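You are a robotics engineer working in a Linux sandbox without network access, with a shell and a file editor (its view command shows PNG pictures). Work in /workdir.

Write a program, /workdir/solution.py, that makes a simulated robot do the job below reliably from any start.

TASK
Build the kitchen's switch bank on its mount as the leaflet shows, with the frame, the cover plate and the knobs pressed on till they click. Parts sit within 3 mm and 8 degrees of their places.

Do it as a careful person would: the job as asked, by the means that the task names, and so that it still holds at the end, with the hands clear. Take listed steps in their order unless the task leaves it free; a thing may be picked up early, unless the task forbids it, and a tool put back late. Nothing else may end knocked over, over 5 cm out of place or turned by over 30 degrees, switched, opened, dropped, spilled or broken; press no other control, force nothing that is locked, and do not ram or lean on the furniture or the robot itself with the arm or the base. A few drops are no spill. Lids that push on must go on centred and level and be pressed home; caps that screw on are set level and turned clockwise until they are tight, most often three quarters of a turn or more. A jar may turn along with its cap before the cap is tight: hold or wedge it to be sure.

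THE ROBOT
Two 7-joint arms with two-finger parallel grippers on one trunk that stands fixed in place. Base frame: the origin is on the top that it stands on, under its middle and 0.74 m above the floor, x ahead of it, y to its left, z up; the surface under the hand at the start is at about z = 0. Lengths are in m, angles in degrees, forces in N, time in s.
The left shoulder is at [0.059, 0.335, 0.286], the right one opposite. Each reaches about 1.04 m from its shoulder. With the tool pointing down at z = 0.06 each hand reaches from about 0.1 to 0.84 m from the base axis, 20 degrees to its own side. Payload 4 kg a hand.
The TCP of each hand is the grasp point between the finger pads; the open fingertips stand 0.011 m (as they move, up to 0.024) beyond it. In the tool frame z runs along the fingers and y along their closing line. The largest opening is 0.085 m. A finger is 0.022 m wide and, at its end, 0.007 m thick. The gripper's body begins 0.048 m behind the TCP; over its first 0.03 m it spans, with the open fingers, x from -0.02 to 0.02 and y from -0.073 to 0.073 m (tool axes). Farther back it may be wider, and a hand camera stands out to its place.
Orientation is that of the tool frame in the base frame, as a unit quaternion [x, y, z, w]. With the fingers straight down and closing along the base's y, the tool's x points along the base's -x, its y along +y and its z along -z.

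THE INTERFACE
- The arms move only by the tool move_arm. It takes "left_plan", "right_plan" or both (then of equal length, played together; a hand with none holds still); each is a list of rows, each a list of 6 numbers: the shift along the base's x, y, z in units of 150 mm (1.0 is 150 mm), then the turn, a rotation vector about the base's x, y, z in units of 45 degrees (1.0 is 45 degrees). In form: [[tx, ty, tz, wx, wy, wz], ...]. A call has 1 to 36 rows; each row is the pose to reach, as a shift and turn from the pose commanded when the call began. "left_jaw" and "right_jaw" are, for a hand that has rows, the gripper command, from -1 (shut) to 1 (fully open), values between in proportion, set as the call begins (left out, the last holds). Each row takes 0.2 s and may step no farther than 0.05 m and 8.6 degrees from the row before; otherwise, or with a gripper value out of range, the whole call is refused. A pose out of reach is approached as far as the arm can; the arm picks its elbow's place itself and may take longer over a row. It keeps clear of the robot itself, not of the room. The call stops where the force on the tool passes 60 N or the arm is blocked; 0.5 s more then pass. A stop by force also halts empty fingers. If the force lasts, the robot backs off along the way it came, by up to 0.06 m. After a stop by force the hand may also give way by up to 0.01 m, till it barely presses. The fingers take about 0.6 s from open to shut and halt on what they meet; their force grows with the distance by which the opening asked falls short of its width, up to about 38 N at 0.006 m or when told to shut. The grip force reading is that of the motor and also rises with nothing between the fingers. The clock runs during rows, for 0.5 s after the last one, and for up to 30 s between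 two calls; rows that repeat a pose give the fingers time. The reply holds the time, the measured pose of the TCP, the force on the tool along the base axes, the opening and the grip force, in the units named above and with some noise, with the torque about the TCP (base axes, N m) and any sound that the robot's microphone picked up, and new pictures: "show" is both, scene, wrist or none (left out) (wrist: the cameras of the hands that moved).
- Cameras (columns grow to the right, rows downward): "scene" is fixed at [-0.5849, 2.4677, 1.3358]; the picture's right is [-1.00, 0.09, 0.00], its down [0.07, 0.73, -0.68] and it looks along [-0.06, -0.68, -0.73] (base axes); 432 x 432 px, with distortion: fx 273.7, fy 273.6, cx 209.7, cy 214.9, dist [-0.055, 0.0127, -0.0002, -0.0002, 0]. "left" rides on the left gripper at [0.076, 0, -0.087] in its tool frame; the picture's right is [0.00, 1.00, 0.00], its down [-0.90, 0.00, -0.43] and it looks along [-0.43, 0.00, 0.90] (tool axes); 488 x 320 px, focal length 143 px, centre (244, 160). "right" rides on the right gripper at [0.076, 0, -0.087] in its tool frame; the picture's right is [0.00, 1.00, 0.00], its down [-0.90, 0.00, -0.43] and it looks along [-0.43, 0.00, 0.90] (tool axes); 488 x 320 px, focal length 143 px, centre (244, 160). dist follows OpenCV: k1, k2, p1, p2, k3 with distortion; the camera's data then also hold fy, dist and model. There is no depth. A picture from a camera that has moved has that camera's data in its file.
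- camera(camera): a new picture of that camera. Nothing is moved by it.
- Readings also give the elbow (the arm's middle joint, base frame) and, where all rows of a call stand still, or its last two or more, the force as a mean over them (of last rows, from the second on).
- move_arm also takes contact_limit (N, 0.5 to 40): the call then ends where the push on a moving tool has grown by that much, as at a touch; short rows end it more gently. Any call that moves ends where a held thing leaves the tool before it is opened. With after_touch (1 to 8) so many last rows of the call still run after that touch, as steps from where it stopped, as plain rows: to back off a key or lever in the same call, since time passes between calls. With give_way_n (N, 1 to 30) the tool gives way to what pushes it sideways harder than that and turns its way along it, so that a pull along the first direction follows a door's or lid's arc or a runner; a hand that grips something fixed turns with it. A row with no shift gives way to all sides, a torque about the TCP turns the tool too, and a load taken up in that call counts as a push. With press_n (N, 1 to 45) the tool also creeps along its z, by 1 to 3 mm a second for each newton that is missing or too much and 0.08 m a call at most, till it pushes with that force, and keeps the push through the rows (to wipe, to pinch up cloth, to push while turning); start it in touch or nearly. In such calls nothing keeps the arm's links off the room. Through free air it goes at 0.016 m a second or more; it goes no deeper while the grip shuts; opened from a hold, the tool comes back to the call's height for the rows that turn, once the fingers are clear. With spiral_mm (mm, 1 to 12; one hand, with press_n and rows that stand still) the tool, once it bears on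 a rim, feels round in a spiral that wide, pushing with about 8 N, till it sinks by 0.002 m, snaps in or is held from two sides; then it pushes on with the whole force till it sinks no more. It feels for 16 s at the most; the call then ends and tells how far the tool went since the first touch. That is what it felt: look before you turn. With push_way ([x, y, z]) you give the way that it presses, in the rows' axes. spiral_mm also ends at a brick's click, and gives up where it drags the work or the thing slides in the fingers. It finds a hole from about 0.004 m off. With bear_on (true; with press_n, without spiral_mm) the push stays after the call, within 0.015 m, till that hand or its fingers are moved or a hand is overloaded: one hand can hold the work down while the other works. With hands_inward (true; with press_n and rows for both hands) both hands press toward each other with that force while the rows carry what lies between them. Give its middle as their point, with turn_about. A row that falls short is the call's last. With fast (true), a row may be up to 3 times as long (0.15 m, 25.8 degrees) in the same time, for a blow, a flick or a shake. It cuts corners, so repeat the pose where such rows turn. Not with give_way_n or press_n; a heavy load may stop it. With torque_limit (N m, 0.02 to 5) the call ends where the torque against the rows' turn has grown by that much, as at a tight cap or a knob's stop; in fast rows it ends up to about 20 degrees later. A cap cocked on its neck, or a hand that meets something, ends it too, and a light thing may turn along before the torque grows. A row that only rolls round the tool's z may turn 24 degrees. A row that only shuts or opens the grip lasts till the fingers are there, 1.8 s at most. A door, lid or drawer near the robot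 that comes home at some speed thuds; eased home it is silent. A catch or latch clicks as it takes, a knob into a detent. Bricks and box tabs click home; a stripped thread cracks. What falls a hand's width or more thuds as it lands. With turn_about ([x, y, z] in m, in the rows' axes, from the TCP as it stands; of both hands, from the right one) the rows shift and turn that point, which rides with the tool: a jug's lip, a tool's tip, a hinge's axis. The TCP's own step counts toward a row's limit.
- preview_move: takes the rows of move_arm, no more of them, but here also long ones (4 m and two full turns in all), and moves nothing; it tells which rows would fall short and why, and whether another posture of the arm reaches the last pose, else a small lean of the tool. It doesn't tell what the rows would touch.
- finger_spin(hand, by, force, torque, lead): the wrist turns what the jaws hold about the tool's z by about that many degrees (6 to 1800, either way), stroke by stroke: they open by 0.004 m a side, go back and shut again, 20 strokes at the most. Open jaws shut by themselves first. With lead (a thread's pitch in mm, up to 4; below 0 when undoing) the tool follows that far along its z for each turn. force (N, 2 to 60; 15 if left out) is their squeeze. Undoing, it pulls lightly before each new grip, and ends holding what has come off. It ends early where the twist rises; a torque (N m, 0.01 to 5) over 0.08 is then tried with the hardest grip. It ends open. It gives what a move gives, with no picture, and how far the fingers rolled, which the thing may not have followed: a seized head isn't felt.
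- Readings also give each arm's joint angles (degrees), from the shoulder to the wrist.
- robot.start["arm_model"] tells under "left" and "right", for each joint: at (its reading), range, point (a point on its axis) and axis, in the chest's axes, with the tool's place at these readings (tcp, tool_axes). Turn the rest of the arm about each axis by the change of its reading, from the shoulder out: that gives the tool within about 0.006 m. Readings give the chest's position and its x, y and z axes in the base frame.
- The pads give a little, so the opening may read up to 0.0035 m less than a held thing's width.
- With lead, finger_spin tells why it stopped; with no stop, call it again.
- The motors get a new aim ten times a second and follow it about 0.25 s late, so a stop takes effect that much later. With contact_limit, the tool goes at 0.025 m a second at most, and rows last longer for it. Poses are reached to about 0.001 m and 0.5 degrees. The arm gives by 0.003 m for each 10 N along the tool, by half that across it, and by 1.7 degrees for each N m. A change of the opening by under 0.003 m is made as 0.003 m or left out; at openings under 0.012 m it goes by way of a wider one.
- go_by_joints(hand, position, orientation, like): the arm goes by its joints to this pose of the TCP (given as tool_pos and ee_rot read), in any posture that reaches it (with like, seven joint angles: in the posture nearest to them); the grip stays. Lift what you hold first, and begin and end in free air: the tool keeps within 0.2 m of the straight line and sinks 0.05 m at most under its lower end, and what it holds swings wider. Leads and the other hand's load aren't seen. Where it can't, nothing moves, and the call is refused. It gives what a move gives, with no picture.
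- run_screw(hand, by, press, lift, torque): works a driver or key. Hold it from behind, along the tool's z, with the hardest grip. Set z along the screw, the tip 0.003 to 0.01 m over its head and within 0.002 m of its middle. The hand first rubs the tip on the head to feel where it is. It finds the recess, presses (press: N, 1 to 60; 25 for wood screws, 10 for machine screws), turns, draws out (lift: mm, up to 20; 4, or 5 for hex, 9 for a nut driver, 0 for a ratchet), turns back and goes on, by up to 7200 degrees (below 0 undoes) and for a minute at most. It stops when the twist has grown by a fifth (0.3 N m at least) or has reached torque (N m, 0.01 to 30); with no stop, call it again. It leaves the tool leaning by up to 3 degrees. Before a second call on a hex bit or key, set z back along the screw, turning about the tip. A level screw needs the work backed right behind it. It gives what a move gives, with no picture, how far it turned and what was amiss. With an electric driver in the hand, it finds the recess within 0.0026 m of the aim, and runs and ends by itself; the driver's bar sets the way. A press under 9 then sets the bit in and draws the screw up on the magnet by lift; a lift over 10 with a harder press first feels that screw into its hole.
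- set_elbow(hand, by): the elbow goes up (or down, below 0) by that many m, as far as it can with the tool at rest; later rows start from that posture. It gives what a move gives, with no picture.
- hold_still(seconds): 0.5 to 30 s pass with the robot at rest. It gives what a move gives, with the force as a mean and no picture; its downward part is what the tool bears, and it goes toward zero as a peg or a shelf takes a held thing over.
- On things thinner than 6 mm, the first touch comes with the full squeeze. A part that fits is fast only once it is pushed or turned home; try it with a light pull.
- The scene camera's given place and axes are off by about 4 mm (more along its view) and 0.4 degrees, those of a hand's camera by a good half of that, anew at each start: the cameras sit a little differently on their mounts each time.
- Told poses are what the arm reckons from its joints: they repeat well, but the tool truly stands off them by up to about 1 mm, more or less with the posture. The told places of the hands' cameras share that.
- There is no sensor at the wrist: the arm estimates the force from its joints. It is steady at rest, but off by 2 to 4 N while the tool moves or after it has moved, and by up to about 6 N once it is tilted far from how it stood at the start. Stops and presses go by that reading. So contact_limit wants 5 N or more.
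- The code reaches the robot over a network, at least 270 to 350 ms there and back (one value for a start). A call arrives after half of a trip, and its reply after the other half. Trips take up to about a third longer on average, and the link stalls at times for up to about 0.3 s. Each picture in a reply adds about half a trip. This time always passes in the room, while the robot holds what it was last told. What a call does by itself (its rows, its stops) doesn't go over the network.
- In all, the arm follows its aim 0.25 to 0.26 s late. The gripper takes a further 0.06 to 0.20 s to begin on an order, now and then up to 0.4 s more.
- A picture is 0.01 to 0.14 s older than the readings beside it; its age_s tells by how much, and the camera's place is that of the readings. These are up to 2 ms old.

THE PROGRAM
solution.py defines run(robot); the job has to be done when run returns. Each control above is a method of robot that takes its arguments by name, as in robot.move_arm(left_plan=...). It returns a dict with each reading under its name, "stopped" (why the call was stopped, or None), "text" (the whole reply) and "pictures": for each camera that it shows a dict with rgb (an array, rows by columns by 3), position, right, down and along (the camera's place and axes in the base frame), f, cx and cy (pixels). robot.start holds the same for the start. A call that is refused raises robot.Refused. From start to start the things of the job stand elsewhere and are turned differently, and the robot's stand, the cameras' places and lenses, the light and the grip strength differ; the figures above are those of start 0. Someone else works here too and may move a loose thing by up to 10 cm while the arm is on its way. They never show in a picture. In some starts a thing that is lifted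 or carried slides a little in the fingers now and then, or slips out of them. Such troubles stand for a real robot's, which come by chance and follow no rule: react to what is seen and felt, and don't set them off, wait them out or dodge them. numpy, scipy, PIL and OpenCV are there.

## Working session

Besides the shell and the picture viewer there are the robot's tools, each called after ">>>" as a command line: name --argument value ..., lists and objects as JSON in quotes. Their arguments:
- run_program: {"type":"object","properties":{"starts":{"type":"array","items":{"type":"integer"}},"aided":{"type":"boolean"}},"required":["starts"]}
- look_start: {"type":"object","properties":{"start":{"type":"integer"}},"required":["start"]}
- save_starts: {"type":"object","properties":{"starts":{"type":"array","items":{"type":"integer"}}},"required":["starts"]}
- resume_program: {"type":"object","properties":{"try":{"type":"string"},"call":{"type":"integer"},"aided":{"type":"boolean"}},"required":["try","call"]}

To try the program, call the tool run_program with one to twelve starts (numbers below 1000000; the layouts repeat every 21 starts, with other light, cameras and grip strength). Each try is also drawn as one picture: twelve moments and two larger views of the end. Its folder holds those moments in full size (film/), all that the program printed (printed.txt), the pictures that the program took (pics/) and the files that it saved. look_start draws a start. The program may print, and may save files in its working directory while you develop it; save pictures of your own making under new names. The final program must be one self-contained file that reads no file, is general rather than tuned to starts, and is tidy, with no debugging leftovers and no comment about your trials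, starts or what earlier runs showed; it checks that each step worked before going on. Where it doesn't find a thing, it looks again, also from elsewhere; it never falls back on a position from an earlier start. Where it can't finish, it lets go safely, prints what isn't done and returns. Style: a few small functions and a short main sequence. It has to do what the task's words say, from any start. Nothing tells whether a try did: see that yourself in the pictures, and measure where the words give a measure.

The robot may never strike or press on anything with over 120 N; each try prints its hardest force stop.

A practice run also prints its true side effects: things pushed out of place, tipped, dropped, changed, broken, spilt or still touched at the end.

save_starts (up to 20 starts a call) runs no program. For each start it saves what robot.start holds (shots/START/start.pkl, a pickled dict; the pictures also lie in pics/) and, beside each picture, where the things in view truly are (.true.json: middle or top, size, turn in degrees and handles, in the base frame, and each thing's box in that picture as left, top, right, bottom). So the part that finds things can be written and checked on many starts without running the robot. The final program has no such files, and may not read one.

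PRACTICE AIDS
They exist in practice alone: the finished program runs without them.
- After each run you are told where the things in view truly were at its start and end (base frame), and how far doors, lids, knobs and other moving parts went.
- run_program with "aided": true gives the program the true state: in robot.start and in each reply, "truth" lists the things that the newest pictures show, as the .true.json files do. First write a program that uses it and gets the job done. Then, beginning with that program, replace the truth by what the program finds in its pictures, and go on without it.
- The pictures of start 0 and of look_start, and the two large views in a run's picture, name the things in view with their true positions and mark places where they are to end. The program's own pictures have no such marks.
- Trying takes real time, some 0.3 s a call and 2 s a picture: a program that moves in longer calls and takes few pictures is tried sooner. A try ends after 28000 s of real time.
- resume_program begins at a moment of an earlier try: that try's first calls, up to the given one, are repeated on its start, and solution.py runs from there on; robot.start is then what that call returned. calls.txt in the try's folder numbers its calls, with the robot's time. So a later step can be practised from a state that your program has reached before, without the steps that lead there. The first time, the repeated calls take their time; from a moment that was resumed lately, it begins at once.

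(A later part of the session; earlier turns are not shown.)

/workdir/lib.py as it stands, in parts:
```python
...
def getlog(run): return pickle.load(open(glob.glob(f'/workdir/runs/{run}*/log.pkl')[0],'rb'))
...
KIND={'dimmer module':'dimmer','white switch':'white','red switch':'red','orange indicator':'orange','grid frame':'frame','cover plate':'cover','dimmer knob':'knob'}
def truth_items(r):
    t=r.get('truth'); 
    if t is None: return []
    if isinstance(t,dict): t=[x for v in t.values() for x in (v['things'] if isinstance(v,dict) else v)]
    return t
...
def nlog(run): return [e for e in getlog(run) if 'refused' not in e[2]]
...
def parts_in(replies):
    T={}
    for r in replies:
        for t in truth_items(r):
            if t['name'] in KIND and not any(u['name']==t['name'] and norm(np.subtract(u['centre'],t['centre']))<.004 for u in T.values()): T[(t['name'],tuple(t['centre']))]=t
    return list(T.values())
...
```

```bash
cd /workdir && python - <<'E'
from lib import *
for run in ('015_start11','015_start12'):
    log=nlog(run); last={}
    print(run)
    for i,(n,kw,r) in enumerate(log):
        for t in truth_items(r):
            if t['name'] not in KIND:
                key=t['name']; c=np.array(t['centre'])
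                if key in last and norm(c-last[key])>0.0015: print(' ',i,key,c,t.get('yaw'))
                last[key]=c
    print({k:v for k,v in last.items()})
E
grep -E "^\[(9[3-9][0-9]|10[0-4][0-9])\]" runs/015_start11/dev.txt | grep -vE "clouds|leaflet \[|cover \[|frame \[|module \[|knob \[" | sed -E 's/ +/ /g' | cut -c1-200
```

```text
015_start11
  0 wing nut [ 0.34 -0.12  0.01] -90.0
  1 long board [ 0.41 -0.32  0.03] -90.0
  2 long board [ 0.37 -0.32  0.03] -90.0
  2 long board [ 0.41 -0.32  0.03] -90.0
  4 long board [ 0.37 -0.32  0.03] -90.0
  9 long board [ 0.41 -0.32  0.03] -90.0
  9 clamp block [ 0.38 -0.56  0.03] 0.0
  10 clamp block [ 0.38 -0.49  0.03] 0.0
  10 long board [ 0.37 -0.32  0.03] -90.0
  10 long board [ 0.41 -0.32  0.03] -90.0
  10 clamp block [ 0.38 -0.56  0.03] 0.0
  11 clamp block [ 0.38 -0.49  0.03] 0.0
  11 long board [ 0.37 -0.32  0.03] -90.0
  11 long board [ 0.41 -0.32  0.03] -90.0
  11 clamp block [ 0.38 -0.56  0.03] 0.0
  12 wing nut [ 0.34 -0.06  0.01] -90.0
  12 wing nut [ 0.34 -0.12  0.01] -90.0
  12 clamp block [ 0.38 -0.49  0.03] 0.0
  13 wing nut [ 0.34 -0.06  0.01] -90.0
  13 wing nut [ 0.34 -0.12  0.01] -90.0
  14 wing nut [ 0.34 -0.06  0.01] -90.0
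  14 wing nut [ 0.34 -0.12  0.01] -90.0
  15 wing nut [ 0.34 -0.06  0.01] -90.0
  32 long board [ 0.37 -0.32  0.03] -90.0
  34 long board [ 0.41 -0.32  0.03] -90.0
  34 clamp block [ 0.38 -0.56  0.03] 0.0
  35 clamp block [ 0.38 -0.49  0.03] 0.0
  51 long board [ 0.37 -0.32  0.03] -90.0
  52 long board [ 0.41 -0.32  0.03] -90.0
  52 clamp block [ 0.38 -0.56  0.03] 0.0
  53 clamp block [ 0.38 -0.49  0.03] 0.0
  53 long board [ 0.37 -0.32  0.03] -90.0
  53 long board [ 0.41 -0.32  0.03] -90.0
  53 clamp block [ 0.38 -0.56  0.03] 0.0
  54 clamp block [ 0.38 -0.49  0.03] 0.0
  54 long board [ 0.37 -0.32  0.03] -90.0
  54 long board [ 0.41 -0.32  0.03] -90.0
  54 clamp block [ 0.38 -0.56  0.03] 0.0
  55 clamp block [ 0.38 -0.49  0.03] 0.0
  55 long board [ 0.37 -0.32  0.03] -90.0
  55 long board [ 0.41 -0.32  0.03] -90.0
  55 clamp block [ 0.38 -0.56  0.03] 0.0
  56 clamp block [ 0.38 -0.49  0.03] 0.0
  56 long board [ 0.37 -0.32  0.03] -90.0
  56 long board [ 0.41 -0.32  0.03] -90.0
  56 clamp block [ 0.38 -0.56  0.03] 0.0
  57 clamp block [ 0.38 -0.49  0.03] 0.0
  57 long board [ 0.37 -0.32  0.03] -90.0
  57 long board [ 0.41 -0.32  0.03] -90.0
  58 long board [ 0.37 -0.32  0.03] -90.0
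  58 long board [ 0.41 -0.32  0.03] -90.0
  59 long board [ 0.37 -0.32  0.03] -90.0
  59 long board [ 0.41 -0.32  0.03] -90.0
  60 long board [ 0.37 -0.32  0.03] -90.0
  60 long board [ 0.41 -0.32  0.03] -90.0
  61 long board [ 0.37 -0.32  0.03] -90.0
  61 long board [ 0.41 -0.32  0.03] -90.0
  69 long board [ 0.37 -0.32  0.03] -90.0
  75 long board [ 0.41 -0.32  0.03] -90.0
  76 long board [ 0.37 -0.32  0.03] -90.0
  76 long board [ 0.41 -0.32  0.03] -90.0
  77 long board [ 0.37 -0.32  0.03] -90.0
  77 long board [ 0.41 -0.32  0.03] -90.0
  77 clamp block [ 0.38 -0.56  0.03] 0.0
  78 wing nut [ 0.34 -0.12  0.01] -90.0
  78 clamp block [ 0.38 -0.49  0.03] 0.0
  79 wing nut [ 0.34 -0.06  0.01] -90.0
  79 wing nut [ 0.34 -0.12  0.01] -90.0
  80 wing nut [ 0.34 -0.06  0.01] -90.0
  80 wing nut [ 0.34 -0.12  0.01] -90.0
  81 wing nut [ 0.34 -0.06  0.01] -90.0
  85 long board [ 0.37 -0.32  0.03] -90.0
  87 long board [ 0.41 -0.32  0.03] -90.0
  88 long board [ 0.37 -0.32  0.03] -90.0
  88 long board [ 0.41 -0.32  0.03] -90.0
  89 long board [ 0.37 -0.32  0.03] -90.0
  89 long board [ 0.41 -0.32  0.03] -90.0
  89 clamp block [ 0.38 -0.56  0.03] 0.0
  90 clamp block [ 0.38 -0.49  0.03] 0.0
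  90 long board [ 0.37 -0.32  0.03] -90.0
  90 long board [ 0.41 -0.32  0.03] -90.0
  90 clamp block [ 0.38 -0.56  0.03] 0.0
  91 clamp block [ 0.38 -0.49  0.03] 0.0
  91 long board [ 0.37 -0.32  0.03] -90.0
  94 long board [ 0.41 -0.32  0.03] -90.0
  95 long board [ 0.37 -0.32  0.03] -90.0
  95 long board [ 0.41 -0.32  0.03] -90.0
  96 long board [ 0.37 -0.32  0.03] -90.0
  96 long board [ 0.41 -0.32  0.03] -90.0
  97 long board [ 0.37 -0.32  0.03] -90.0
  99 long board [ 0.41 -0.32  0.03] -90.0
  100 long board [ 0.37 -0.32  0.03] -90.0
  100 long board [ 0.41 -0.32  0.03] -90.0
  101 long board [ 0.37 -0.32  0.03] -90.0
  101 long board [ 0.41 -0.32  0.03] -90.0
  101 clamp block [ 0.38 -0.56  0.03] 0.0
  102 clamp block [ 0.38 -0.49  0.03] 0.0
  102 long board [ 0.37 -0.32  0.03] -90.0
  102 long board [ 0.41 -0.32  0.03] -90.0
  102 clamp block [ 0.38 -0.56  0.03] 0.0
  103 clamp block [ 0.38 -0.49  0.03] 0.0
  103 long board [ 0.37 -0.32  0.03] -90.0
  103 long board [ 0.41 -0.32  0.03] -90.0
  103 clamp block [ 0.38 -0.56  0.03] 0.0
  104 clamp block [ 0.38 -0.49  0.03] 0.0
  104 long board [ 0.37 -0.32  0.03] -90.0
  106 long board [ 0.41 -0.32  0.03] -90.0
  107 long board [ 0.37 -0.32  0.03] -90.0
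  107 long board [ 0.41 -0.32  0.03] -90.0
  108 long board [ 0.37 -0.32  0.03] -90.0
  108 long board [ 0.41 -0.32  0.03] -90.0
  109 long board [ 0.37 -0.32  0.03] -90.0
  109 long board [ 0.41 -0.32  0.03] -90.0
  109 clamp block [ 0.38 -0.56  0.03] 0.0
  110 clamp block [ 0.38 -0.49  0.03] 0.0
  110 long board [ 0.37 -0.32  0.03] -90.0
  110 long board [ 0.41 -0.32  0.03] -90.0
  110 clamp block [ 0.38 -0.56  0.03] 0.0
  111 clamp block [ 0.38 -0.49  0.03] 0.0
  118 long board [ 0.37 -0.32  0.03] -90.0
  124 long board [ 0.41 -0.32  0.03] -90.0
  125 long board [ 0.37 -0.32  0.03] -90.0
  125 long board [ 0.41 -0.32  0.03] -90.0
  126 long board [ 0.37 -0.32  0.03] -90.0
  126 long board [ 0.41 -0.32  0.03] -90.0
  126 clamp block [ 0.38 -0.56  0.03] 0.0
  127 wing nut [ 0.34 -0.12  0.01] -90.0
  127 clamp block [ 0.38 -0.49  0.03] 0.0
  128 wing nut [ 0.34 -0.06  0.01] -90.0
  128 wing nut [ 0.34 -0.12  0.01] -90.0
  129 wing nut [ 0.34 -0.06  0.01] -90.0
  129 wing nut [ 0.34 -0.12  0.01] -90.0
  130 wing nut [ 0.34 -0.06  0.01] -90.0
  134 long board [ 0.37 -0.32  0.03] -90.0
  136 long board [ 0.41 -0.32  0.03] -90.0
  137 long board [ 0.37 -0.32  0.03] -90.0
  137 long board [ 0.41 -0.32  0.03] -90.0
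  137 clamp block [ 0.38 -0.56  0.03] 0.0
  138 clamp block [ 0.38 -0.49  0.03] 0.0
  138 long board [ 0.37 -0.32  0.03] -90.0
  138 long board [ 0.41 -0.32  0.03] -90.0
  138 clamp block [ 0.38 -0.56  0.03] 0.0
  139 clamp block [ 0.38 -0.49  0.03] 0.0
  139 long board [ 0.37 -0.32  0.03] -90.0
  139 long board [ 0.41 -0.32  0.03] -90.0
  139 clamp block [ 0.38 -0.56  0.03] 0.0
  140 clamp block [ 0.38 -0.49  0.03] 0.0
  140 long board [ 0.37 -0.32  0.03] -90.0
  140 long board [ 0.41 -0.32  0.03] -90.0
  140 clamp block [ 0.38 -0.56  0.03] 0.0
  141 clamp block [ 0.38 -0.49  0.03] 0.0
  141 long board [ 0.37 -0.32  0.03] -90.0
  141 long board [ 0.41 -0.32  0.03] -90.0
  142 long board [ 0.37 -0.32  0.03] -90.0
  142 long board [ 0.41 -0.32  0.03] -90.0
  143 long board [ 0.37 -0.32  0.03] -90.0
  143 long board [ 0.41 -0.32  0.03] -90.0
  144 long board [ 0.37 -0.32  0.03] -90.0
  144 long board [ 0.41 -0.32  0.03] -90.0
  145 long board [ 0.37 -0.32  0.03] -90.0
  145 long board [ 0.41 -0.32  0.03] -90.0
  146 long board [ 0.37 -0.32  0.03] -90.0
  146 long board [ 0.41 -0.32  0.03] -90.0
  147 long board [ 0.37 -0.32  0.03] -90.0
  147 long board [ 0.41 -0.32  0.03] -90.0
  147 clamp block [ 0.38 -0.56  0.03] 0.0
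  148 clamp block [ 0.38 -0.49  0.03] 0.0
  148 long board [ 0.37 -0.32  0.03] -90.0
  148 long board [ 0.41 -0.32  0.03] -90.0
  148 clamp block [ 0.38 -0.56  0.03] 0.0
  149 clamp block [ 0.38 -0.49  0.03] 0.0
  149 long board [ 0.37 -0.32  0.03] -90.0
  149 long board [ 0.41 -0.32  0.03] -90.0
  149 clamp block [ 0.38 -0.56  0.03] 0.0
  150 clamp block [ 0.38 -0.49  0.03] 0.0
  150 long board [ 0.37 -0.32  0.03] -90.0
  150 long board [ 0.41 -0.32  0.03] -90.0
  150 clamp block [ 0.38 -0.56  0.03] 0.0
  151 clamp block [ 0.38 -0.49  0.03] 0.0
  151 long board [ 0.37 -0.32  0.03] -90.0
  151 long board [ 0.41 -0.32  0.03] -90.0
  151 clamp block [ 0.38 -0.56  0.03] 0.0
  152 clamp block [ 0.38 -0.49  0.03] 0.0
  152 long board [ 0.37 -0.32  0.03] -90.0
  152 long board [ 0.41 -0.32  0.03] -90.0
  152 clamp block [ 0.38 -0.56  0.03] 0.0
  153 clamp block [ 0.38 -0.49  0.03] 0.0
  153 long board [ 0.37 -0.32  0.03] -90.0
  153 long board [ 0.41 -0.32  0.03] -90.0
  153 clamp block [ 0.38 -0.56  0.03] 0.0
  154 clamp block [ 0.38 -0.49  0.03] 0.0
  154 long board [ 0.37 -0.32  0.03] -90.0
  154 long board [ 0.41 -0.32  0.03] -90.0
  154 clamp block [ 0.38 -0.56  0.03] 0.0
  155 clamp block [ 0.38 -0.49  0.03] 0.0
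  155 long board [ 0.37 -0.32  0.03] -90.0
  155 long board [ 0.41 -0.32  0.03] -90.0
  155 clamp block [ 0.38 -0.56  0.03] 0.0
  156 clamp block [ 0.38 -0.49  0.03] 0.0
  156 long board [ 0.37 -0.32  0.03] -90.0
  156 long board [ 0.41 -0.32  0.03] -90.0
  156 clamp block [ 0.38 -0.56  0.03] 0.0
  157 clamp block [ 0.38 -0.49  0.03] 0.0
  164 long board [ 0.37 -0.32  0.03] -90.0
  170 long board [ 0.41 -0.32  0.03] -90.0
  170 clamp block [ 0.38 -0.56  0.03] 0.0
  171 clamp block [ 0.38 -0.49  0.03] 0.0
  171 long board [ 0.37 -0.32  0.03] -90.0
  171 long board [ 0.41 -0.32  0.03] -90.0
  171 clamp block [ 0.38 -0.56  0.03] 0.0
  172 clamp block [ 0.38 -0.49  0.03] 0.0
  172 long board [ 0.37 -0.32  0.03] -90.0
  172 long board [ 0.41 -0.32  0.03] -90.0
  172 clamp block [ 0.38 -0.56  0.03] 0.0
  173 wing nut [ 0.34 -0.12  0.01] -90.0
  173 clamp block [ 0.38 -0.49  0.03] 0.0
  174 wing nut [ 0.34 -0.06  0.01] -90.0
  174 wing nut [ 0.34 -0.12  0.01] -90.0
  175 wing nut [ 0.34 -0.06  0.01] -90.0
  175 wing nut [ 0.34 -0.12  0.01] -90.0
  176 wing nut [ 0.34 -0.06  0.01] -90.0
  180 long board [ 0.37 -0.32  0.03] -90.0
  181 long board [ 0.41 -0.32  0.03] -90.0
  182 long board [ 0.37 -0.32  0.03] -90.0
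  182 long board [ 0.41 -0.32  0.03] -90.0
  182 clamp block [ 0.38 -0.56  0.03] 0.0
  183 clamp block [ 0.38 -0.49  0.03] 0.0
  183 long board [ 0.37 -0.32  0.03] -90.0
  183 long board [ 0.41 -0.32  0.03] -90.0
  183 clamp block [ 0.38 -0.56  0.03] 0.0
  184 clamp block [ 0.38 -0.49  0.03] 0.0
  184 long board [ 0.37 -0.32  0.03] -90.0
  184 long board [ 0.41 -0.32  0.03] -90.0
  184 clamp block [ 0.38 -0.56  0.03] 0.0
  185 clamp block [ 0.38 -0.49  0.03] 0.0
  185 long board [ 0.37 -0.32  0.03] -90.0
  185 long board [ 0.41 -0.32  0.03] -90.0
  185 clamp block [ 0.38 -0.56  0.03] 0.0
  186 clamp block [ 0.38 -0.49  0.03] 0.0
  186 long board [ 0.37 -0.32  0.03] -90.0
  186 long board [ 0.41 -0.32  0.03] -90.0
  186 clamp block [ 0.38 -0.56  0.03] 0.0
  187 clamp block [ 0.38 -0.49  0.03] 0.0
  187 long board [ 0.37 -0.32  0.03] -90.0
  187 long board [ 0.41 -0.32  0.03] -90.0
  187 clamp block [ 0.38 -0.56  0.03] 0.0
  188 clamp block [ 0.38 -0.49  0.03] 0.0
  188 long board [ 0.37 -0.32  0.03] -90.0
  188 long board [ 0.41 -0.32  0.03] -90.0
  188 clamp block [ 0.38 -0.56  0.03] 0.0
  189 clamp block [ 0.38 -0.49  0.03] 0.0
  189 long board [ 0.37 -0.32  0.03] -90.0
  189 long board [ 0.41 -0.32  0.03] -90.0
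  189 clamp block [ 0.38 -0.56  0.03] 0.0
  190 clamp block [ 0.38 -0.49  0.03] 0.0
  190 long board [ 0.37 -0.32  0.03] -90.0
  190 long board [ 0.41 -0.32  0.03] -90.0
  190 clamp block [ 0.38 -0.56  0.03] 0.0
  191 clamp block [ 0.38 -0.49  0.03] 0.0
  191 long board [ 0.37 -0.32  0.03] -90.0
  191 long board [ 0.41 -0.32  0.03] -90.0
  191 clamp block [ 0.38 -0.56  0.03] 0.0
  192 clamp block [ 0.38 -0.49  0.03] 0.0
  192 long board [ 0.37 -0.32  0.03] -90.0
  192 long board [ 0.41 -0.32  0.03] -90.0
  192 clamp block [ 0.38 -0.56  0.03] 0.0
  193 clamp block [ 0.38 -0.49  0.03] 0.0
  193 long board [ 0.37 -0.32  0.03] -90.0
  193 long board [ 0.41 -0.32  0.03] -90.0
  193 clamp block [ 0.38 -0.56  0.03] 0.0
  194 clamp block [ 0.38 -0.49  0.03] 0.0
  194 long board [ 0.37 -0.32  0.03] -90.0
  194 long board [ 0.41 -0.32  0.03] -90.0
  194 clamp block [ 0.38 -0.56  0.03] 0.0
  195 clamp block [ 0.38 -0.49  0.03] 0.0
  195 long board [ 0.37 -0.32  0.03] -90.0
  195 long board [ 0.41 -0.32  0.03] -90.0
  195 clamp block [ 0.38 -0.56  0.03] 0.0
  196 clamp block [ 0.38 -0.49  0.03] 0.0
  196 long board [ 0.37 -0.32  0.03] -90.0
  196 long board [ 0.41 -0.32  0.03] -90.0
  196 clamp block [ 0.38 -0.56  0.03] 0.0
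  197 clamp block [ 0.38 -0.49  0.03] 0.0
  197 long board [ 0.37 -0.32  0.03] -90.0
  197 long board [ 0.41 -0.32  0.03] -90.0
  197 clamp block [ 0.38 -0.56  0.03] 0.0
  198 clamp block [ 0.38 -0.49  0.03] 0.0
  198 long board [ 0.37 -0.32  0.03] -90.0
  198 long board [ 0.41 -0.32  0.03] -90.0
  198 clamp block [ 0.38 -0.56  0.03] 0.0
  199 clamp block [ 0.38 -0.49  0.03] 0.0
  199 long board [ 0.37 -0.32  0.03] -90.0
  199 long board [ 0.41 -0.32  0.03] -90.0
  199 clamp block [ 0.38 -0.56  0.03] 0.0
  200 clamp block [ 0.38 -0.49  0.03] 0.0
  200 long board [ 0.37 -0.32  0.03] -90.0
  200 long board [ 0.41 -0.32  0.03] -90.0
  200 clamp block [ 0.38 -0.56  0.03] 0.0
  201 clamp block [ 0.38 -0.49  0.03] 0.0
  201 long board [ 0.37 -0.32  0.03] -90.0
  201 long board [ 0.41 -0.32  0.03] -90.0
  210 long board [ 0.37 -0.32  0.03] -90.0
  216 long board [ 0.41 -0.32  0.03] -90.0
  216 clamp block [ 0.38 -0.56  0.03] 0.0
  217 clamp block [ 0.38 -0.49  0.03] 0.0
  217 long board [ 0.37 -0.32  0.03] -90.0
  217 long board [ 0.41 -0.32  0.03] -90.0
  217 clamp block [ 0.38 -0.56  0.03] 0.0
  218 clamp block [ 0.38 -0.49  0.03] 0.0
  218 long board [ 0.37 -0.32  0.03] -90.0
  218 long board [ 0.41 -0.32  0.03] -90.0
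  218 clamp block [ 0.38 -0.56  0.03] 0.0
  219 wing nut [ 0.34 -0.12  0.01] -90.0
  219 clamp block [ 0.38 -0.49  0.03] 0.0
  220 wing nut [ 0.34 -0.06  0.01] -90.0
  220 wing nut [ 0.34 -0.12  0.01] -90.0
  221 wing nut [ 0.34 -0.06  0.01] -90.0
  221 wing nut [ 0.34 -0.12  0.01] -90.0
  222 wing nut [ 0.34 -0.06  0.01] -90.0
  226 long board [ 0.37 -0.32  0.03] -90.0
  227 long board [ 0.41 -0.32  0.03] -90.0
  228 long board [ 0.37 -0.32  0.03] -90.0
  228 long board [ 0.41 -0.32  0.03] -90.0
  228 clamp block [ 0.38 -0.56  0.03] 0.0
  229 clamp block [ 0.38 -0.49  0.03] 0.0
  229 long board [ 0.37 -0.32  0.03] -90.0
  229 long board [ 0.41 -0.32  0.03] -90.0
  229 clamp block [ 0.38 -0.56  0.03] 0.0
  230 clamp block [ 0.38 -0.49  0.03] 0.0
  230 long board [ 0.37 -0.32  0.03] -90.0
  230 long board [ 0.41 -0.32  0.03] -90.0
  230 clamp block [ 0.38 -0.56  0.03] 0.0
  231 clamp block [ 0.38 -0.49  0.03] 0.0
  231 long board [ 0.37 -0.32  0.03] -90.0
  231 long board [ 0.41 -0.32  0.03] -90.0
  231 clamp block [ 0.38 -0.56  0.03] 0.0
  232 clamp block [ 0.38 -0.49  0.03] 0.0
  232 long board [ 0.37 -0.32  0.03] -90.0
  232 long board [ 0.41 -0.32  0.03] -90.0
  232 clamp block [ 0.38 -0.56  0.03] 0.0
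  233 clamp block [ 0.38 -0.49  0.03] 0.0
  233 long board [ 0.37 -0.32  0.03] -90.0
  233 long board [ 0.41 -0.32  0.03] -90.0
  233 clamp block [ 0.38 -0.56  0.03] 0.0
  234 clamp block [ 0.38 -0.49  0.03] 0.0
  234 long board [ 0.37 -0.32  0.03] -90.0
  234 long board [ 0.41 -0.32  0.03] -90.0
  234 clamp block [ 0.38 -0.56  0.03] 0.0
  235 clamp block [ 0.38 -0.49  0.03] 0.0
  235 long board [ 0.37 -0.32  0.03] -90.0
  235 long board [ 0.41 -0.32  0.03] -90.0
  236 long board [ 0.37 -0.32  0.03] -90.0
  236 long board [ 0.41 -0.32  0.03] -90.0
  237 long board [ 0.37 -0.32  0.03] -90.0
  238 long board [ 0.41 -0.32  0.03] -90.0
  239 long board [ 0.37 -0.32  0.03] -90.0
< truncated lines 358-3744 >
...0 wing nut [0.39 0.14 0.01] -90.0
  670 wing nut [0.39 0.07 0.01] -90.0
  670 long board [ 0.42 -0.12  0.03] -90.0
  670 long board [ 0.46 -0.12  0.03] -90.0
  670 long board [ 0.5  -0.12  0.03] -90.0
  671 clamp block [ 0.43 -0.36  0.03] 0.0
  671 end board [ 0.28 -0.35  0.03] 0.0
  671 clamp block [ 0.43 -0.29  0.03] 0.0
  671 end board [ 0.28 -0.3   0.03] 0.0
  672 clamp block [ 0.43 -0.36  0.03] 0.0
  672 end board [ 0.28 -0.35  0.03] 0.0
  672 clamp block [ 0.43 -0.29  0.03] 0.0
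  672 end board [ 0.28 -0.3   0.03] 0.0
  673 clamp block [ 0.43 -0.36  0.03] 0.0
  673 end board [ 0.28 -0.35  0.03] 0.0
  673 clamp block [ 0.43 -0.29  0.03] 0.0
  673 end board [ 0.28 -0.3   0.03] 0.0
  674 clamp block [ 0.43 -0.36  0.03] 0.0
  674 end board [ 0.28 -0.35  0.03] 0.0
  674 clamp block [ 0.43 -0.29  0.03] 0.0
  674 end board [ 0.28 -0.3   0.03] 0.0
  675 clamp block [ 0.43 -0.36  0.03] 0.0
  675 end board [ 0.28 -0.35  0.03] 0.0
  675 clamp block [ 0.43 -0.29  0.03] 0.0
  675 end board [ 0.28 -0.3   0.03] 0.0
  676 clamp block [ 0.43 -0.36  0.03] 0.0
  676 end board [ 0.28 -0.35  0.03] 0.0
  676 clamp block [ 0.43 -0.29  0.03] 0.0
  676 end board [ 0.28 -0.3   0.03] 0.0
  676 wing nut [0.39 0.14 0.01] -90.0
  677 clamp block [ 0.43 -0.36  0.03] 0.0
  677 end board [ 0.28 -0.35  0.03] 0.0
  677 clamp block [ 0.43 -0.29  0.03] 0.0
  677 end board [ 0.28 -0.3   0.03] 0.0
  678 clamp block [ 0.43 -0.36  0.03] 0.0
  678 end board [ 0.28 -0.35  0.03] 0.0
  678 clamp block [ 0.43 -0.29  0.03] 0.0
  678 end board [ 0.28 -0.3   0.03] 0.0
  679 clamp block [ 0.43 -0.36  0.03] 0.0
  679 end board [ 0.28 -0.35  0.03] 0.0
  679 clamp block [ 0.43 -0.29  0.03] 0.0
  679 end board [ 0.28 -0.3   0.03] 0.0
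  680 wing nut [0.39 0.07 0.01] -90.0
  680 clamp block [ 0.43 -0.36  0.03] 0.0
  680 end board [ 0.28 -0.35  0.03] 0.0
  681 wing nut [0.39 0.14 0.01] -90.0
  681 wing nut [0.39 0.07 0.01] -90.0
  681 long board [ 0.42 -0.12  0.03] -90.0
  681 long board [ 0.46 -0.12  0.03] -90.0
  682 wing nut [0.39 0.14 0.01] -90.0
  682 wing nut [0.39 0.07 0.01] -90.0
  682 long board [ 0.42 -0.12  0.03] -90.0
  682 long board [ 0.46 -0.12  0.03] -90.0
  683 wing nut [0.39 0.14 0.01] -90.0
  683 wing nut [0.39 0.07 0.01] -90.0
  683 long board [ 0.42 -0.12  0.03] -90.0
  683 long board [ 0.46 -0.12  0.03] -90.0
  684 wing nut [0.39 0.14 0.01] -90.0
  684 wing nut [0.39 0.07 0.01] -90.0
  684 long board [ 0.42 -0.12  0.03] -90.0
  684 long board [ 0.46 -0.12  0.03] -90.0
  685 wing nut [0.39 0.14 0.01] -90.0
  685 wing nut [0.39 0.07 0.01] -90.0
  686 wing nut [0.39 0.14 0.01] -90.0
  686 wing nut [0.39 0.07 0.01] -90.0
  687 wing nut [0.39 0.14 0.01] -90.0
  687 wing nut [0.39 0.07 0.01] -90.0
  688 wing nut [0.39 0.14 0.01] -90.0
  688 wing nut [0.39 0.07 0.01] -90.0
  689 wing nut [0.39 0.14 0.01] -90.0
  689 wing nut [0.39 0.07 0.01] -90.0
  690 wing nut [0.39 0.14 0.01] -90.0
  690 wing nut [0.39 0.07 0.01] -90.0
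  691 wing nut [0.39 0.14 0.01] -90.0
  691 clamp block [ 0.43 -0.29  0.03] 0.0
  691 end board [ 0.28 -0.3   0.03] 0.0
  692 clamp block [ 0.43 -0.36  0.03] 0.0
  693 end board [ 0.28 -0.35  0.03] 0.0
  693 clamp block [ 0.43 -0.29  0.03] 0.0
  694 clamp block [ 0.43 -0.36  0.03] 0.0
  700 clamp block [ 0.43 -0.29  0.03] 0.0
  700 end board [ 0.28 -0.3   0.03] 0.0
  701 clamp block [ 0.43 -0.36  0.03] 0.0
  701 end board [ 0.28 -0.35  0.03] 0.0
  701 clamp block [ 0.43 -0.29  0.03] 0.0
  701 end board [ 0.28 -0.3   0.03] 0.0
  702 clamp block [ 0.43 -0.36  0.03] 0.0
  702 end board [ 0.28 -0.35  0.03] 0.0
  702 clamp block [ 0.43 -0.29  0.03] 0.0
  702 end board [ 0.28 -0.3   0.03] 0.0
  703 clamp block [ 0.43 -0.36  0.03] 0.0
  703 end board [ 0.28 -0.35  0.03] 0.0
  703 clamp block [ 0.43 -0.29  0.03] 0.0
  704 clamp block [ 0.43 -0.36  0.03] 0.0
  704 clamp block [ 0.43 -0.29  0.03] 0.0
  704 end board [ 0.28 -0.3   0.03] 0.0
  705 clamp block [ 0.43 -0.36  0.03] 0.0
  705 end board [ 0.28 -0.35  0.03] 0.0
  705 clamp block [ 0.43 -0.29  0.03] 0.0
  705 end board [ 0.28 -0.3   0.03] 0.0
  706 clamp block [ 0.43 -0.36  0.03] 0.0
  706 end board [ 0.28 -0.35  0.03] 0.0
  706 clamp block [ 0.43 -0.29  0.03] 0.0
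  707 wing nut [0.39 0.07 0.01] -90.0
  708 wing nut [0.39 0.14 0.01] -90.0
  708 wing nut [0.39 0.07 0.01] -90.0
  708 clamp block [ 0.43 -0.36  0.03] 0.0
  709 wing nut [0.39 0.14 0.01] -90.0
  709 wing nut [0.39 0.07 0.01] -90.0
  710 wing nut [0.39 0.14 0.01] -90.0
  713 clamp block [ 0.43 -0.29  0.03] 0.0
  713 end board [ 0.28 -0.3   0.03] 0.0
  714 wing nut [0.39 0.07 0.01] -90.0
  714 clamp block [ 0.43 -0.36  0.03] 0.0
  714 end board [ 0.28 -0.35  0.03] 0.0
  715 wing nut [0.39 0.14 0.01] -90.0
  715 wing nut [0.39 0.07 0.01] -90.0
  715 clamp block [ 0.43 -0.29  0.03] 0.0
  716 wing nut [0.39 0.14 0.01] -90.0
  716 clamp block [ 0.43 -0.36  0.03] 0.0
  716 clamp block [ 0.43 -0.29  0.03] 0.0
  716 end board [ 0.28 -0.3   0.03] 0.0
  717 clamp block [ 0.43 -0.36  0.03] 0.0
  717 end board [ 0.28 -0.35  0.03] 0.0
  717 clamp block [ 0.43 -0.29  0.03] 0.0
  717 end board [ 0.28 -0.3   0.03] 0.0
  718 clamp block [ 0.43 -0.36  0.03] 0.0
  718 end board [ 0.28 -0.35  0.03] 0.0
  718 clamp block [ 0.43 -0.29  0.03] 0.0
  718 end board [ 0.28 -0.3   0.03] 0.0
  719 wing nut [0.39 0.07 0.01] -90.0
  719 clamp block [ 0.43 -0.36  0.03] 0.0
  719 end board [ 0.28 -0.35  0.03] 0.0
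  720 wing nut [0.39 0.14 0.01] -90.0
  720 wing nut [0.39 0.07 0.01] -90.0
  721 wing nut [0.39 0.14 0.01] -90.0
  721 wing nut [0.39 0.07 0.01] -90.0
  722 wing nut [0.39 0.14 0.01] -90.0
  722 wing nut [0.39 0.07 0.01] -90.0
  723 wing nut [0.39 0.14 0.01] -90.0
  723 wing nut [0.39 0.07 0.01] -90.0
  724 wing nut [0.39 0.14 0.01] -90.0
  724 clamp block [ 0.43 -0.29  0.03] 0.0
  724 end board [ 0.28 -0.3   0.03] 0.0
  725 clamp block [ 0.43 -0.36  0.03] 0.0
  725 end board [ 0.28 -0.35  0.03] 0.0
  725 clamp block [ 0.43 -0.29  0.03] 0.0
  725 end board [ 0.28 -0.3   0.03] 0.0
  726 clamp block [ 0.43 -0.36  0.03] 0.0
  726 end board [ 0.28 -0.35  0.03] 0.0
  726 clamp block [ 0.43 -0.29  0.03] 0.0
  726 end board [ 0.28 -0.3   0.03] 0.0
  727 clamp block [ 0.43 -0.36  0.03] 0.0
  727 end board [ 0.28 -0.35  0.03] 0.0
  727 clamp block [ 0.43 -0.29  0.03] 0.0
  727 end board [ 0.28 -0.3   0.03] 0.0
  728 clamp block [ 0.43 -0.36  0.03] 0.0
  728 end board [ 0.28 -0.35  0.03] 0.0
  728 clamp block [ 0.43 -0.29  0.03] 0.0
  728 end board [ 0.28 -0.3   0.03] 0.0
  729 clamp block [ 0.43 -0.36  0.03] 0.0
  729 end board [ 0.28 -0.35  0.03] 0.0
  729 clamp block [ 0.43 -0.29  0.03] 0.0
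  729 end board [ 0.28 -0.3   0.03] 0.0
  730 clamp block [ 0.43 -0.36  0.03] 0.0
  730 end board [ 0.28 -0.35  0.03] 0.0
  730 clamp block [ 0.43 -0.29  0.03] 0.0
  730 end board [ 0.28 -0.3   0.03] 0.0
  731 clamp block [ 0.43 -0.36  0.03] 0.0
  731 end board [ 0.28 -0.35  0.03] 0.0
  731 clamp block [ 0.43 -0.29  0.03] 0.0
  731 end board [ 0.28 -0.3   0.03] 0.0
  732 clamp block [ 0.43 -0.36  0.03] 0.0
  732 end board [ 0.28 -0.35  0.03] 0.0
  732 clamp block [ 0.43 -0.29  0.03] 0.0
  732 end board [ 0.28 -0.3   0.03] 0.0
  733 clamp block [ 0.43 -0.36  0.03] 0.0
  733 end board [ 0.28 -0.35  0.03] 0.0
  733 clamp block [ 0.43 -0.29  0.03] 0.0
  733 end board [ 0.28 -0.3   0.03] 0.0
  734 wing nut [0.39 0.07 0.01] -90.0
  734 long board [ 0.42 -0.12  0.03] -90.0
  734 long board [ 0.46 -0.12  0.03] -90.0
  735 wing nut [0.39 0.14 0.01] -90.0
  735 clamp block [ 0.43 -0.36  0.03] 0.0
  735 end board [ 0.28 -0.35  0.03] 0.0
  735 clamp block [ 0.43 -0.29  0.03] 0.0
  735 end board [ 0.28 -0.3   0.03] 0.0
  736 clamp block [ 0.43 -0.36  0.03] 0.0
  737 end board [ 0.28 -0.35  0.03] 0.0
  737 clamp block [ 0.43 -0.29  0.03] 0.0
  738 clamp block [ 0.43 -0.36  0.03] 0.0
  744 clamp block [ 0.43 -0.29  0.03] 0.0
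  744 end board [ 0.28 -0.3   0.03] 0.0
  745 clamp block [ 0.43 -0.36  0.03] 0.0
  745 end board [ 0.28 -0.35  0.03] 0.0
  745 clamp block [ 0.43 -0.29  0.03] 0.0
  745 end board [ 0.28 -0.3   0.03] 0.0
  746 clamp block [ 0.43 -0.36  0.03] 0.0
  746 end board [ 0.28 -0.35  0.03] 0.0
  746 clamp block [ 0.43 -0.29  0.03] 0.0
  746 end board [ 0.28 -0.3   0.03] 0.0
  747 clamp block [ 0.43 -0.36  0.03] 0.0
  747 end board [ 0.28 -0.35  0.03] 0.0
  747 clamp block [ 0.43 -0.29  0.03] 0.0
  748 clamp block [ 0.43 -0.36  0.03] 0.0
  748 clamp block [ 0.43 -0.29  0.03] 0.0
  748 end board [ 0.28 -0.3   0.03] 0.0
  749 clamp block [ 0.43 -0.36  0.03] 0.0
  749 end board [ 0.28 -0.35  0.03] 0.0
  749 clamp block [ 0.43 -0.29  0.03] 0.0
  749 end board [ 0.28 -0.3   0.03] 0.0
  750 clamp block [ 0.43 -0.36  0.03] 0.0
  750 end board [ 0.28 -0.35  0.03] 0.0
  750 clamp block [ 0.43 -0.29  0.03] 0.0
  751 wing nut [0.39 0.07 0.01] -90.0
  752 wing nut [0.39 0.14 0.01] -90.0
  752 wing nut [0.39 0.07 0.01] -90.0
  752 clamp block [ 0.43 -0.36  0.03] 0.0
  753 wing nut [0.39 0.14 0.01] -90.0
  753 wing nut [0.39 0.07 0.01] -90.0
  754 wing nut [0.39 0.14 0.01] -90.0
  757 clamp block [ 0.43 -0.29  0.03] 0.0
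  757 end board [ 0.28 -0.3   0.03] 0.0
  758 wing nut [0.39 0.07 0.01] -90.0
  758 clamp block [ 0.43 -0.36  0.03] 0.0
  758 end board [ 0.28 -0.35  0.03] 0.0
  759 wing nut [0.39 0.14 0.01] -90.0
  759 wing nut [0.39 0.07 0.01] -90.0
  760 wing nut [0.39 0.14 0.01] -90.0
  760 clamp block [ 0.43 -0.29  0.03] 0.0
  760 end board [ 0.28 -0.3   0.03] 0.0
  761 clamp block [ 0.43 -0.36  0.03] 0.0
  761 end board [ 0.28 -0.35  0.03] 0.0
  761 clamp block [ 0.43 -0.29  0.03] 0.0
  761 end board [ 0.28 -0.3   0.03] 0.0
  762 clamp block [ 0.43 -0.36  0.03] 0.0
  762 end board [ 0.28 -0.35  0.03] 0.0
  762 clamp block [ 0.43 -0.29  0.03] 0.0
  762 end board [ 0.28 -0.3   0.03] 0.0
  763 wing nut [0.39 0.07 0.01] -90.0
  763 clamp block [ 0.43 -0.36  0.03] 0.0
  763 end board [ 0.28 -0.35  0.03] 0.0
  764 wing nut [0.39 0.14 0.01] -90.0
  764 wing nut [0.39 0.07 0.01] -90.0
  765 wing nut [0.39 0.14 0.01] -90.0
  765 wing nut [0.39 0.07 0.01] -90.0
  766 wing nut [0.39 0.14 0.01] -90.0
  766 wing nut [0.39 0.07 0.01] -90.0
  767 wing nut [0.39 0.14 0.01] -90.0
  767 wing nut [0.39 0.07 0.01] -90.0
  768 wing nut [0.39 0.14 0.01] -90.0
  768 clamp block [ 0.43 -0.29  0.03] 0.0
  768 end board [ 0.28 -0.3   0.03] 0.0
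  769 clamp block [ 0.43 -0.36  0.03] 0.0
  769 end board [ 0.28 -0.35  0.03] 0.0
  769 clamp block [ 0.43 -0.29  0.03] 0.0
  769 end board [ 0.28 -0.3   0.03] 0.0
  770 clamp block [ 0.43 -0.36  0.03] 0.0
  770 end board [ 0.28 -0.35  0.03] 0.0
  770 clamp block [ 0.43 -0.29  0.03] 0.0
  770 end board [ 0.28 -0.3   0.03] 0.0
  771 clamp block [ 0.43 -0.36  0.03] 0.0
  771 end board [ 0.28 -0.35  0.03] 0.0
  771 clamp block [ 0.43 -0.29  0.03] 0.0
  771 end board [ 0.28 -0.3   0.03] 0.0
  772 clamp block [ 0.43 -0.36  0.03] 0.0
  772 end board [ 0.28 -0.35  0.03] 0.0
  772 clamp block [ 0.43 -0.29  0.03] 0.0
  772 end board [ 0.28 -0.3   0.03] 0.0
  773 clamp block [ 0.43 -0.36  0.03] 0.0
  773 end board [ 0.28 -0.35  0.03] 0.0
  773 clamp block [ 0.43 -0.29  0.03] 0.0
  773 end board [ 0.28 -0.3   0.03] 0.0
  774 clamp block [ 0.43 -0.36  0.03] 0.0
  774 end board [ 0.28 -0.35  0.03] 0.0
  774 clamp block [ 0.43 -0.29  0.03] 0.0
  774 end board [ 0.28 -0.3   0.03] 0.0
  775 clamp block [ 0.43 -0.36  0.03] 0.0
  775 end board [ 0.28 -0.35  0.03] 0.0
  775 clamp block [ 0.43 -0.29  0.03] 0.0
  775 end board [ 0.28 -0.3   0.03] 0.0
{'wing nut': array([0.39, 0.14, 0.01]), 'clamp block': array([ 0.43, -0.29,  0.03]), 'end board': array([ 0.28, -0.3 ,  0.03]), 'switch leaflet': array([0.61, 0.49, 0.13]), 'blue dentil mould': array([0.27, 0.16, 0.01]), 'pink bead mould': array([0.27, 0.08, 0.01]), 'caulking gun': array([0.55, 1.19, 0.11]), 'long board': array([ 0.46, -0.12,  0.03]), 'mould base': array([ 0.28, -0.12,  0.04]), 'mould leaflet': array([ 0.62, -0.12,  0.13])}
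[931] ways knob/upright 0.48 knob/flat 0.17
[931] plain 0.99892616 0.75
[931] found leaflet(615,344,1) lump/upright(479,355,0) knob(399,221,0) knob(119,148,0) knob(236,99,0) knob(271,468,0)
[931] == knob upright [398.7 220.99 -0. 0. 0. 0. ] width 0.021 lean 24.0 cost 6.109
[934] hover [ 0.14 -0.33 -0. 0. 0. 0. ] 0.5151 [([0.398, 0.22, 0.007], 81.0, 0)]
[935] down tcp [398.7 215. 28.6] F [0.7, 1.0, 1.3] w 0.0355 off [-0.1 0.4 -0.6] 
[936] shut tcp [398.6 215. 28.7] F [0.8, 1.0, 1.3] w 0.0209 off [-0.2 0.4 -0.5] 
[937] held0 [-0.08 -0.04 0.37 -0. 0. 0. ] 0.8077
[940] ref [-0.31 -0.44 0.2 -0.02 -0.03 -0.02] 0.8348 [([0.204, 0.432, 0.048], 90.0, 0), ([0.206, 0.431, 0.124], 141.0, 0)]
[942] ref [ 0.06 -0.07 0.02 0.02 -0.01 -0.04] 0.8609 [([0.204, 0.432, 0.048], 90.0, 0), ([0.205, 0.431, 0.087], 141.0, 0)]
[944] insert tcp [210.2 429.1 91.6] F [-1.4, 0.7, 1.6] w 0.0209 off [-0.4 0.2 1.1] row 1 (left hand): F was asked; the commanded pose now lies on the row's line, as far along as the tool got 
[945] press tcp [210.6 429. 86.9] F [-1.9, 1.5, 28.2] w 0.0209 off [ 0. 0.1 -3.6] snap
[955] placed [-0. -1. -2. 0. 0. 0.] 0.4042 0.2963 [([0.205, 0.431, 0.048], 90.0, 0), ([0.205, 0.431, 0.069], 142.0, 0)]
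[955] == knob upright [235.75 98.67 -0. 0. -0. 0. ] width 0.021 lean 18.0 cost 6.5576
[958] hover [ 0.2 0.02 -0. 0. 0. 0. ] 0.4465 [([0.235, 0.098, 0.007], -133.0, 0)]
[959] down tcp [240. 99.3 28.6] F [-0.1, -0.7, 0.9] w 0.0355 off [-0.6 0.6 -0.4] 
[960] shut tcp [240.5 98.7 29.2] F [0.1, -0.2, 0.6] w 0.0209 off [-0.1 0. 0.2] 
[961] held0 [-0.53 0. -0.19 0. 0. -0. ] 0.6991
[966] DROP knob 0.8 [222.4 353.5 197.5]
[966] TROUBLE dropped for practice
[990] STOCK
[990] lump 107 [479.15 356.9 20.35] [473.43 341.01 11. ] [485.43 373.01 31. ]
[990] found leaflet(615,343,1) lump/upright(479,357,0) knob(119,148,0) knob(271,468,-0)
[990] stage upright [393.43 313.01 0. 0. 0. 90. ] lean 30.0
[990] == lump upright [479.15 356.9 13.35 0. 0. 0. ] width 0.042 lean 30.0 cost 8.3288
[994] down tcp [474. 358.2 44.4] F [-1.4, 0.5, 3.9] w 0.0559 off [-0.4 1.3 0.1] 
[995] shut tcp [474.3 357.7 44. ] F [-0.3, 0.5, 0.5] w 0.0 off [-0.1 0.8 -0.3] 
[997] TROUBLE the fingers did not get hold of it
[1022] STOCK
[1022] lump 2221 [497.38 346.96 62.53] [469.43 289.01 19. ] [521.43 397.01 91. ]
[1022] lump 1652 [496.49 214.05 50.13] [477.43 149.01 23. ] [517.43 265.01 87. ]
[1022] lump 998 [486.86 477.17 39.26] [465.43 429.01 7. ] [509.43 509.01 75. ]
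[1031] ways knob/upright 0.02 knob/flat 0.18
[1031] plain 0.75 1.099889
[1031] lump 371 [525.45 231.11 82.75] [517.43 193.01 71. ] [533.43 269.01 91. ]
[1031] found leaflet(622,340,-0) lump/upright(497,347,0) lump/upright(496,214,0) lump/upright(487,477,0) lump/upright(525,231,0) knob(119,149,0) knob(271,468,0)
[1031] stage upright [393.43 337.01 0. 0. 0. 90. ] lean 12.0
[1031] == lump upright [497.38 346.96 55.53 0. 0. 0. ] width 0.0452 lean 12.0 cost 4.1233
[1037] down tcp [494.5 347.7 81.7] F [0.5, 1.1, 0.9] w 0.0593 off [-0.3 0. -0.1] 
[1038] shut tcp [494.4 347.6 81.9] F [0.5, 1.5, 0.3] w 0.0 off [-0.4 -0.1 0.1] 
[1040] TROUBLE the fingers did not get hold of it
```

```bash
cd /workdir && grep -E "^\[(30[0-9]|31[0-9]|36[0-9]|41[0-9]|4[3-6][0-9]|50[0-9]|51[0-2])\]" runs/015_start12/dev.txt | grep -vE "clouds|leaflet \[|cover \[|frame \[|module \[|knob \[|STOCK" | sed -E 's/ +/ /g' | cut -c1-210 | head -40; python - <<'E' | head -20
from lib import *
log=nlog('015_start12')
for i in (330,360,410,455,505,565):
    print(i,[(KIND[t['name']],t['centre'],t['yaw'],t['tilt']) for t in parts_in([e[2] for e in log[i-10:i]]) if t['name']=='dimmer module' and t['centre'][2]<.04 and t['centre'][1]<.42])
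E
```

```text
[304] hover [ 0.22 0.05 -0. 0. -0. -0.27] 0.3375 [([0.371, 0.512, 0.012], 44.0, 87)]
[305] down tcp [362.8 505. 29.2] F [-0.1, -0.2, 1.9] w 0.0464 off [-0.5 -0.1 -0. ] 
[306] shut tcp [362.9 504.9 29.5] F [-0.1, 0.0, 2.1] w 0.0319 off [-0.4 -0.2 0.3] 
[313] set down tcp [442.5 254.4 31.1] F [2.5, 0.6, 2.3] w 0.0 off [-0.4 -0.5 -0.6] 
[364] ways dimmer/upright 0.14 dimmer/flat 0.16 dimmer/edgeways 0.12 dimmer/head down 0.25 knob/upright 0.04 knob/flat 0.25 white/upright 0.16 white/flat 0.12 white/edgeways 0.09 white/head down 0.13
[364] found leaflet(654,503,1) cover(453,482,4) lump/upright(454,325,0) lump/upright(534,621,0) dimmer/head down(520,640,0) orange(126,800,97) white(370,723,164) white(354,829,62) red(420,735,79) dimmer(370,439
[364] stage head down [370.86 511.68 0. 0. 0. 90. ] lean 48.0
[364] == dimmer head down [519.78 639.62 0. -0. 0. 0.23] width 0.032 lean 48.0 cost 25.9427
[367] hover [ 3.02 -5.72 -0. -0. 0. -1.2 ] 0.2868 
[367] TROUBLE it is no longer where it was
[415] ways dimmer/upright 0.16 dimmer/flat 0.15 dimmer/edgeways 0.12 dimmer/head down 0.19 knob/upright 0.05 knob/flat 0.25 white/upright 0.17 white/flat 0.13 white/edgeways 0.10 white/head down 0.15
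[415] plain 0.75 1.0001267
[415] lump 47 [534.43 522.4 44.19] [530.86 511.68 35. ] [538.86 531.68 55. ]
[415] found leaflet(654,510,1) cover(453,482,4) lump/upright(454,326,0) lump/upright(533,622,0) knob/flat(518,639,179) lump/upright(534,522,0) orange(126,800,97) white(371,723,162) red(420,734,80) white(354,829
[415] stage upright [394.86 223.68 0. 0. 0. 0. ] lean 12.0
[415] == lump upright [454.28 326.04 8. 0. 0. 0. ] width 0.0452 lean 12.0 cost 3.5186
[419] down tcp [454.9 328.7 34.2] F [-1.1, 0.6, 0.6] w 0.0592 off [-0.1 0. -0.1] 
[450] lump 393 [395.22 226.82 21.78] [382.86 203.68 3. ] [406.86 247.68 47. ]
[460] ways dimmer/upright 0.12 dimmer/flat 0.10 dimmer/edgeways 0.13 dimmer/head down 0.12 knob/upright 0.08 knob/flat 0.10 white/upright 0.12 white/flat 0.10 white/edgeways 0.14 white/head down 0.12
[460] lump 100 [546.66 507.12 65.04] [538.86 499.68 51. ] [554.86 519.68 79. ]
[460] lump 79 [534. 621.6 45.99] [526.86 607.68 39. ] [538.86 635.68 55. ]
[460] lump 64 [534.23 519.68 43.75] [530.86 507.68 35. ] [538.86 531.68 55. ]
[460] found leaflet(654,503,1) cover(453,482,4) lump/upright(395,227,0) lump/upright(547,507,0) lump/upright(534,622,0) lump/upright(534,520,0) orange(126,800,97) white(370,723,165) white(354,829,62) red(420,73
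[460] stage upright [370.86 367.68 0. 0. 0. 45. ] lean 12.0
[460] == lump upright [395.22 226.82 14.78 0. 0. 0. ] width 0.042 lean 12.0 cost 3.3134
[463] down tcp [398. 226.7 41.3] F [-0.2, 0.5, -1.1] w 0.0559 off [-0. -0.1 -0.2] 
[464] shut tcp [397.8 226.8 41.2] F [-0.3, 0.5, -1.0] w 0.0456 off [-0.2 -0. -0.3] 
[468] set down tcp [373. 369.7 41.1] F [-0.7, -0.9, 0.5] w 0.0456 off [ 0.2 0. 14.4] row 1 (left hand): F was asked; the commanded pose now lies on the row's line, as far along as the tool got 
[503] ways dimmer/upright 0.13 dimmer/flat 0.07 dimmer/edgeways 0.10 dimmer/head down 0.14 knob/upright 0.06 knob/flat 0.10 white/upright 0.12 white/flat 0.11 white/edgeways 0.11 white/head down 0.16
[503] lump 70 [512.51 640.82 16.6 ] [506.86 627.68 7. ] [518.86 651.68 31. ]
[512] ways dimmer/upright 0.12 dimmer/flat 0.16 dimmer/edgeways 0.13 dimmer/head down 0.13 knob/upright 0.02 knob/flat 0.23 white/upright 0.12 white/flat 0.14 white/edgeways 0.10 white/head down 0.11
[512] plain 0.75 1.0001674
[512] lump 62 [534.6 621.1 44.87] [530.86 607.68 39. ] [538.86 631.68 51. ]
[512] lump 35 [534.06 522.88 44.14] [530.86 515.68 39. ] [538.86 531.68 51. ]
[512] found leaflet(654,503,1) cover(453,482,4) lump/upright(372,369,0) knob/flat(518,648,-180) lump/upright(535,621,0) lump/upright(534,523,0) orange(126,800,97) white(370,723,163) red(420,734,80) white(354,82
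[512] stage upright [394.86 223.68 0. 0. 0. 0. ] lean 12.0
[512] == lump upright [372.17 368.92 14.87 0. 0. 0. ] width 0.0453 lean 12.0 cost 3.2692
330 [('dimmer', [0.458, 0.329, 0.018], 145.0, 139)]
360 [('dimmer', [0.458, 0.329, 0.018], 145.0, 139)]
410 [('dimmer', [0.458, 0.329, 0.018], 145.0, 139)]
455 [('dimmer', [0.395, 0.224, 0.018], 165.0, 139)]
505 [('dimmer', [0.373, 0.366, 0.018], -148.0, 139)]
565 [('dimmer', [0.396, 0.221, 0.018], -148.0, 139)]
```

```bash
cd /workdir && python - <<'E' | head -30
from lib import *
for run in ('015_start7','015_start14'):
    log=getlog(run); seen=set()
    for i,(n,kw,r) in enumerate(log):
        if 'refused' in r:
            key=tuple(np.round(kw['position'],2))
            if key in seen: continue
            seen.add(key)
            R=Rot.from_quat(kw['orientation']).as_matrix()
            if len(seen)<9: print(run,i,np.array(kw['position'])*1e3,'z',R[:,2],'like',np.array(kw['like']).round(),r['refused'][:40])
    print(len(seen))
E
```

```text
015_start7 315 [ 14.16 660.43 110.7 ] z [-0.66 -0.01 -0.75] like [-64.  35.   0. 121.  46.  56.  27.] it found no way there; nothing moved
015_start7 317 [  2.42 651.9   93.88] z [-0.67  0.   -0.74] like [-65.  37.   0. 124.  50.  52.  22.] it found no way there; nothing moved
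015_start7 1011 [106.31 393.75  84.72] z [-0.56 -0.51 -0.65] like [-66.  46. -29. 132.  18.  59. 147.] it found no way there; nothing moved
015_start7 1053 [100.83 395.44  85.32] z [-0.32 -0.67 -0.67] like [ -33.   49.   42.  133.  -23.   61. -145.] it found no way there; nothing moved
015_start7 1173 [105.74 398.32  81.39] z [-0.47 -0.78 -0.42] like [-82.  62. -34. 122.  18.  73. 138.] it found no way there; nothing moved
015_start7 1254 [ 99.53 403.45  82.58] z [-0.16 -0.85 -0.5 ] like [ -43.   63.   46.  125.  -27.   75. -140.] it found no way there; nothing moved
6
015_start14 377 [143.66 343.62  93.56] z [-0.68  0.35 -0.65] like [ 10.  41. -11. 133.  14.  57.   3.] it found no way there; nothing moved
015_start14 380 [136.47 382.72  84.11] z [-0.67  0.07 -0.74] like [  26.   45.   45.  137.  -16.   50. -138.] it found no way there; nothing moved
015_start14 683 [142.41 345.37  93.82] z [-0.68  0.35 -0.65] like [  9.  41. -11. 133.  14.  57.   4.] it found no way there; nothing moved
3
```

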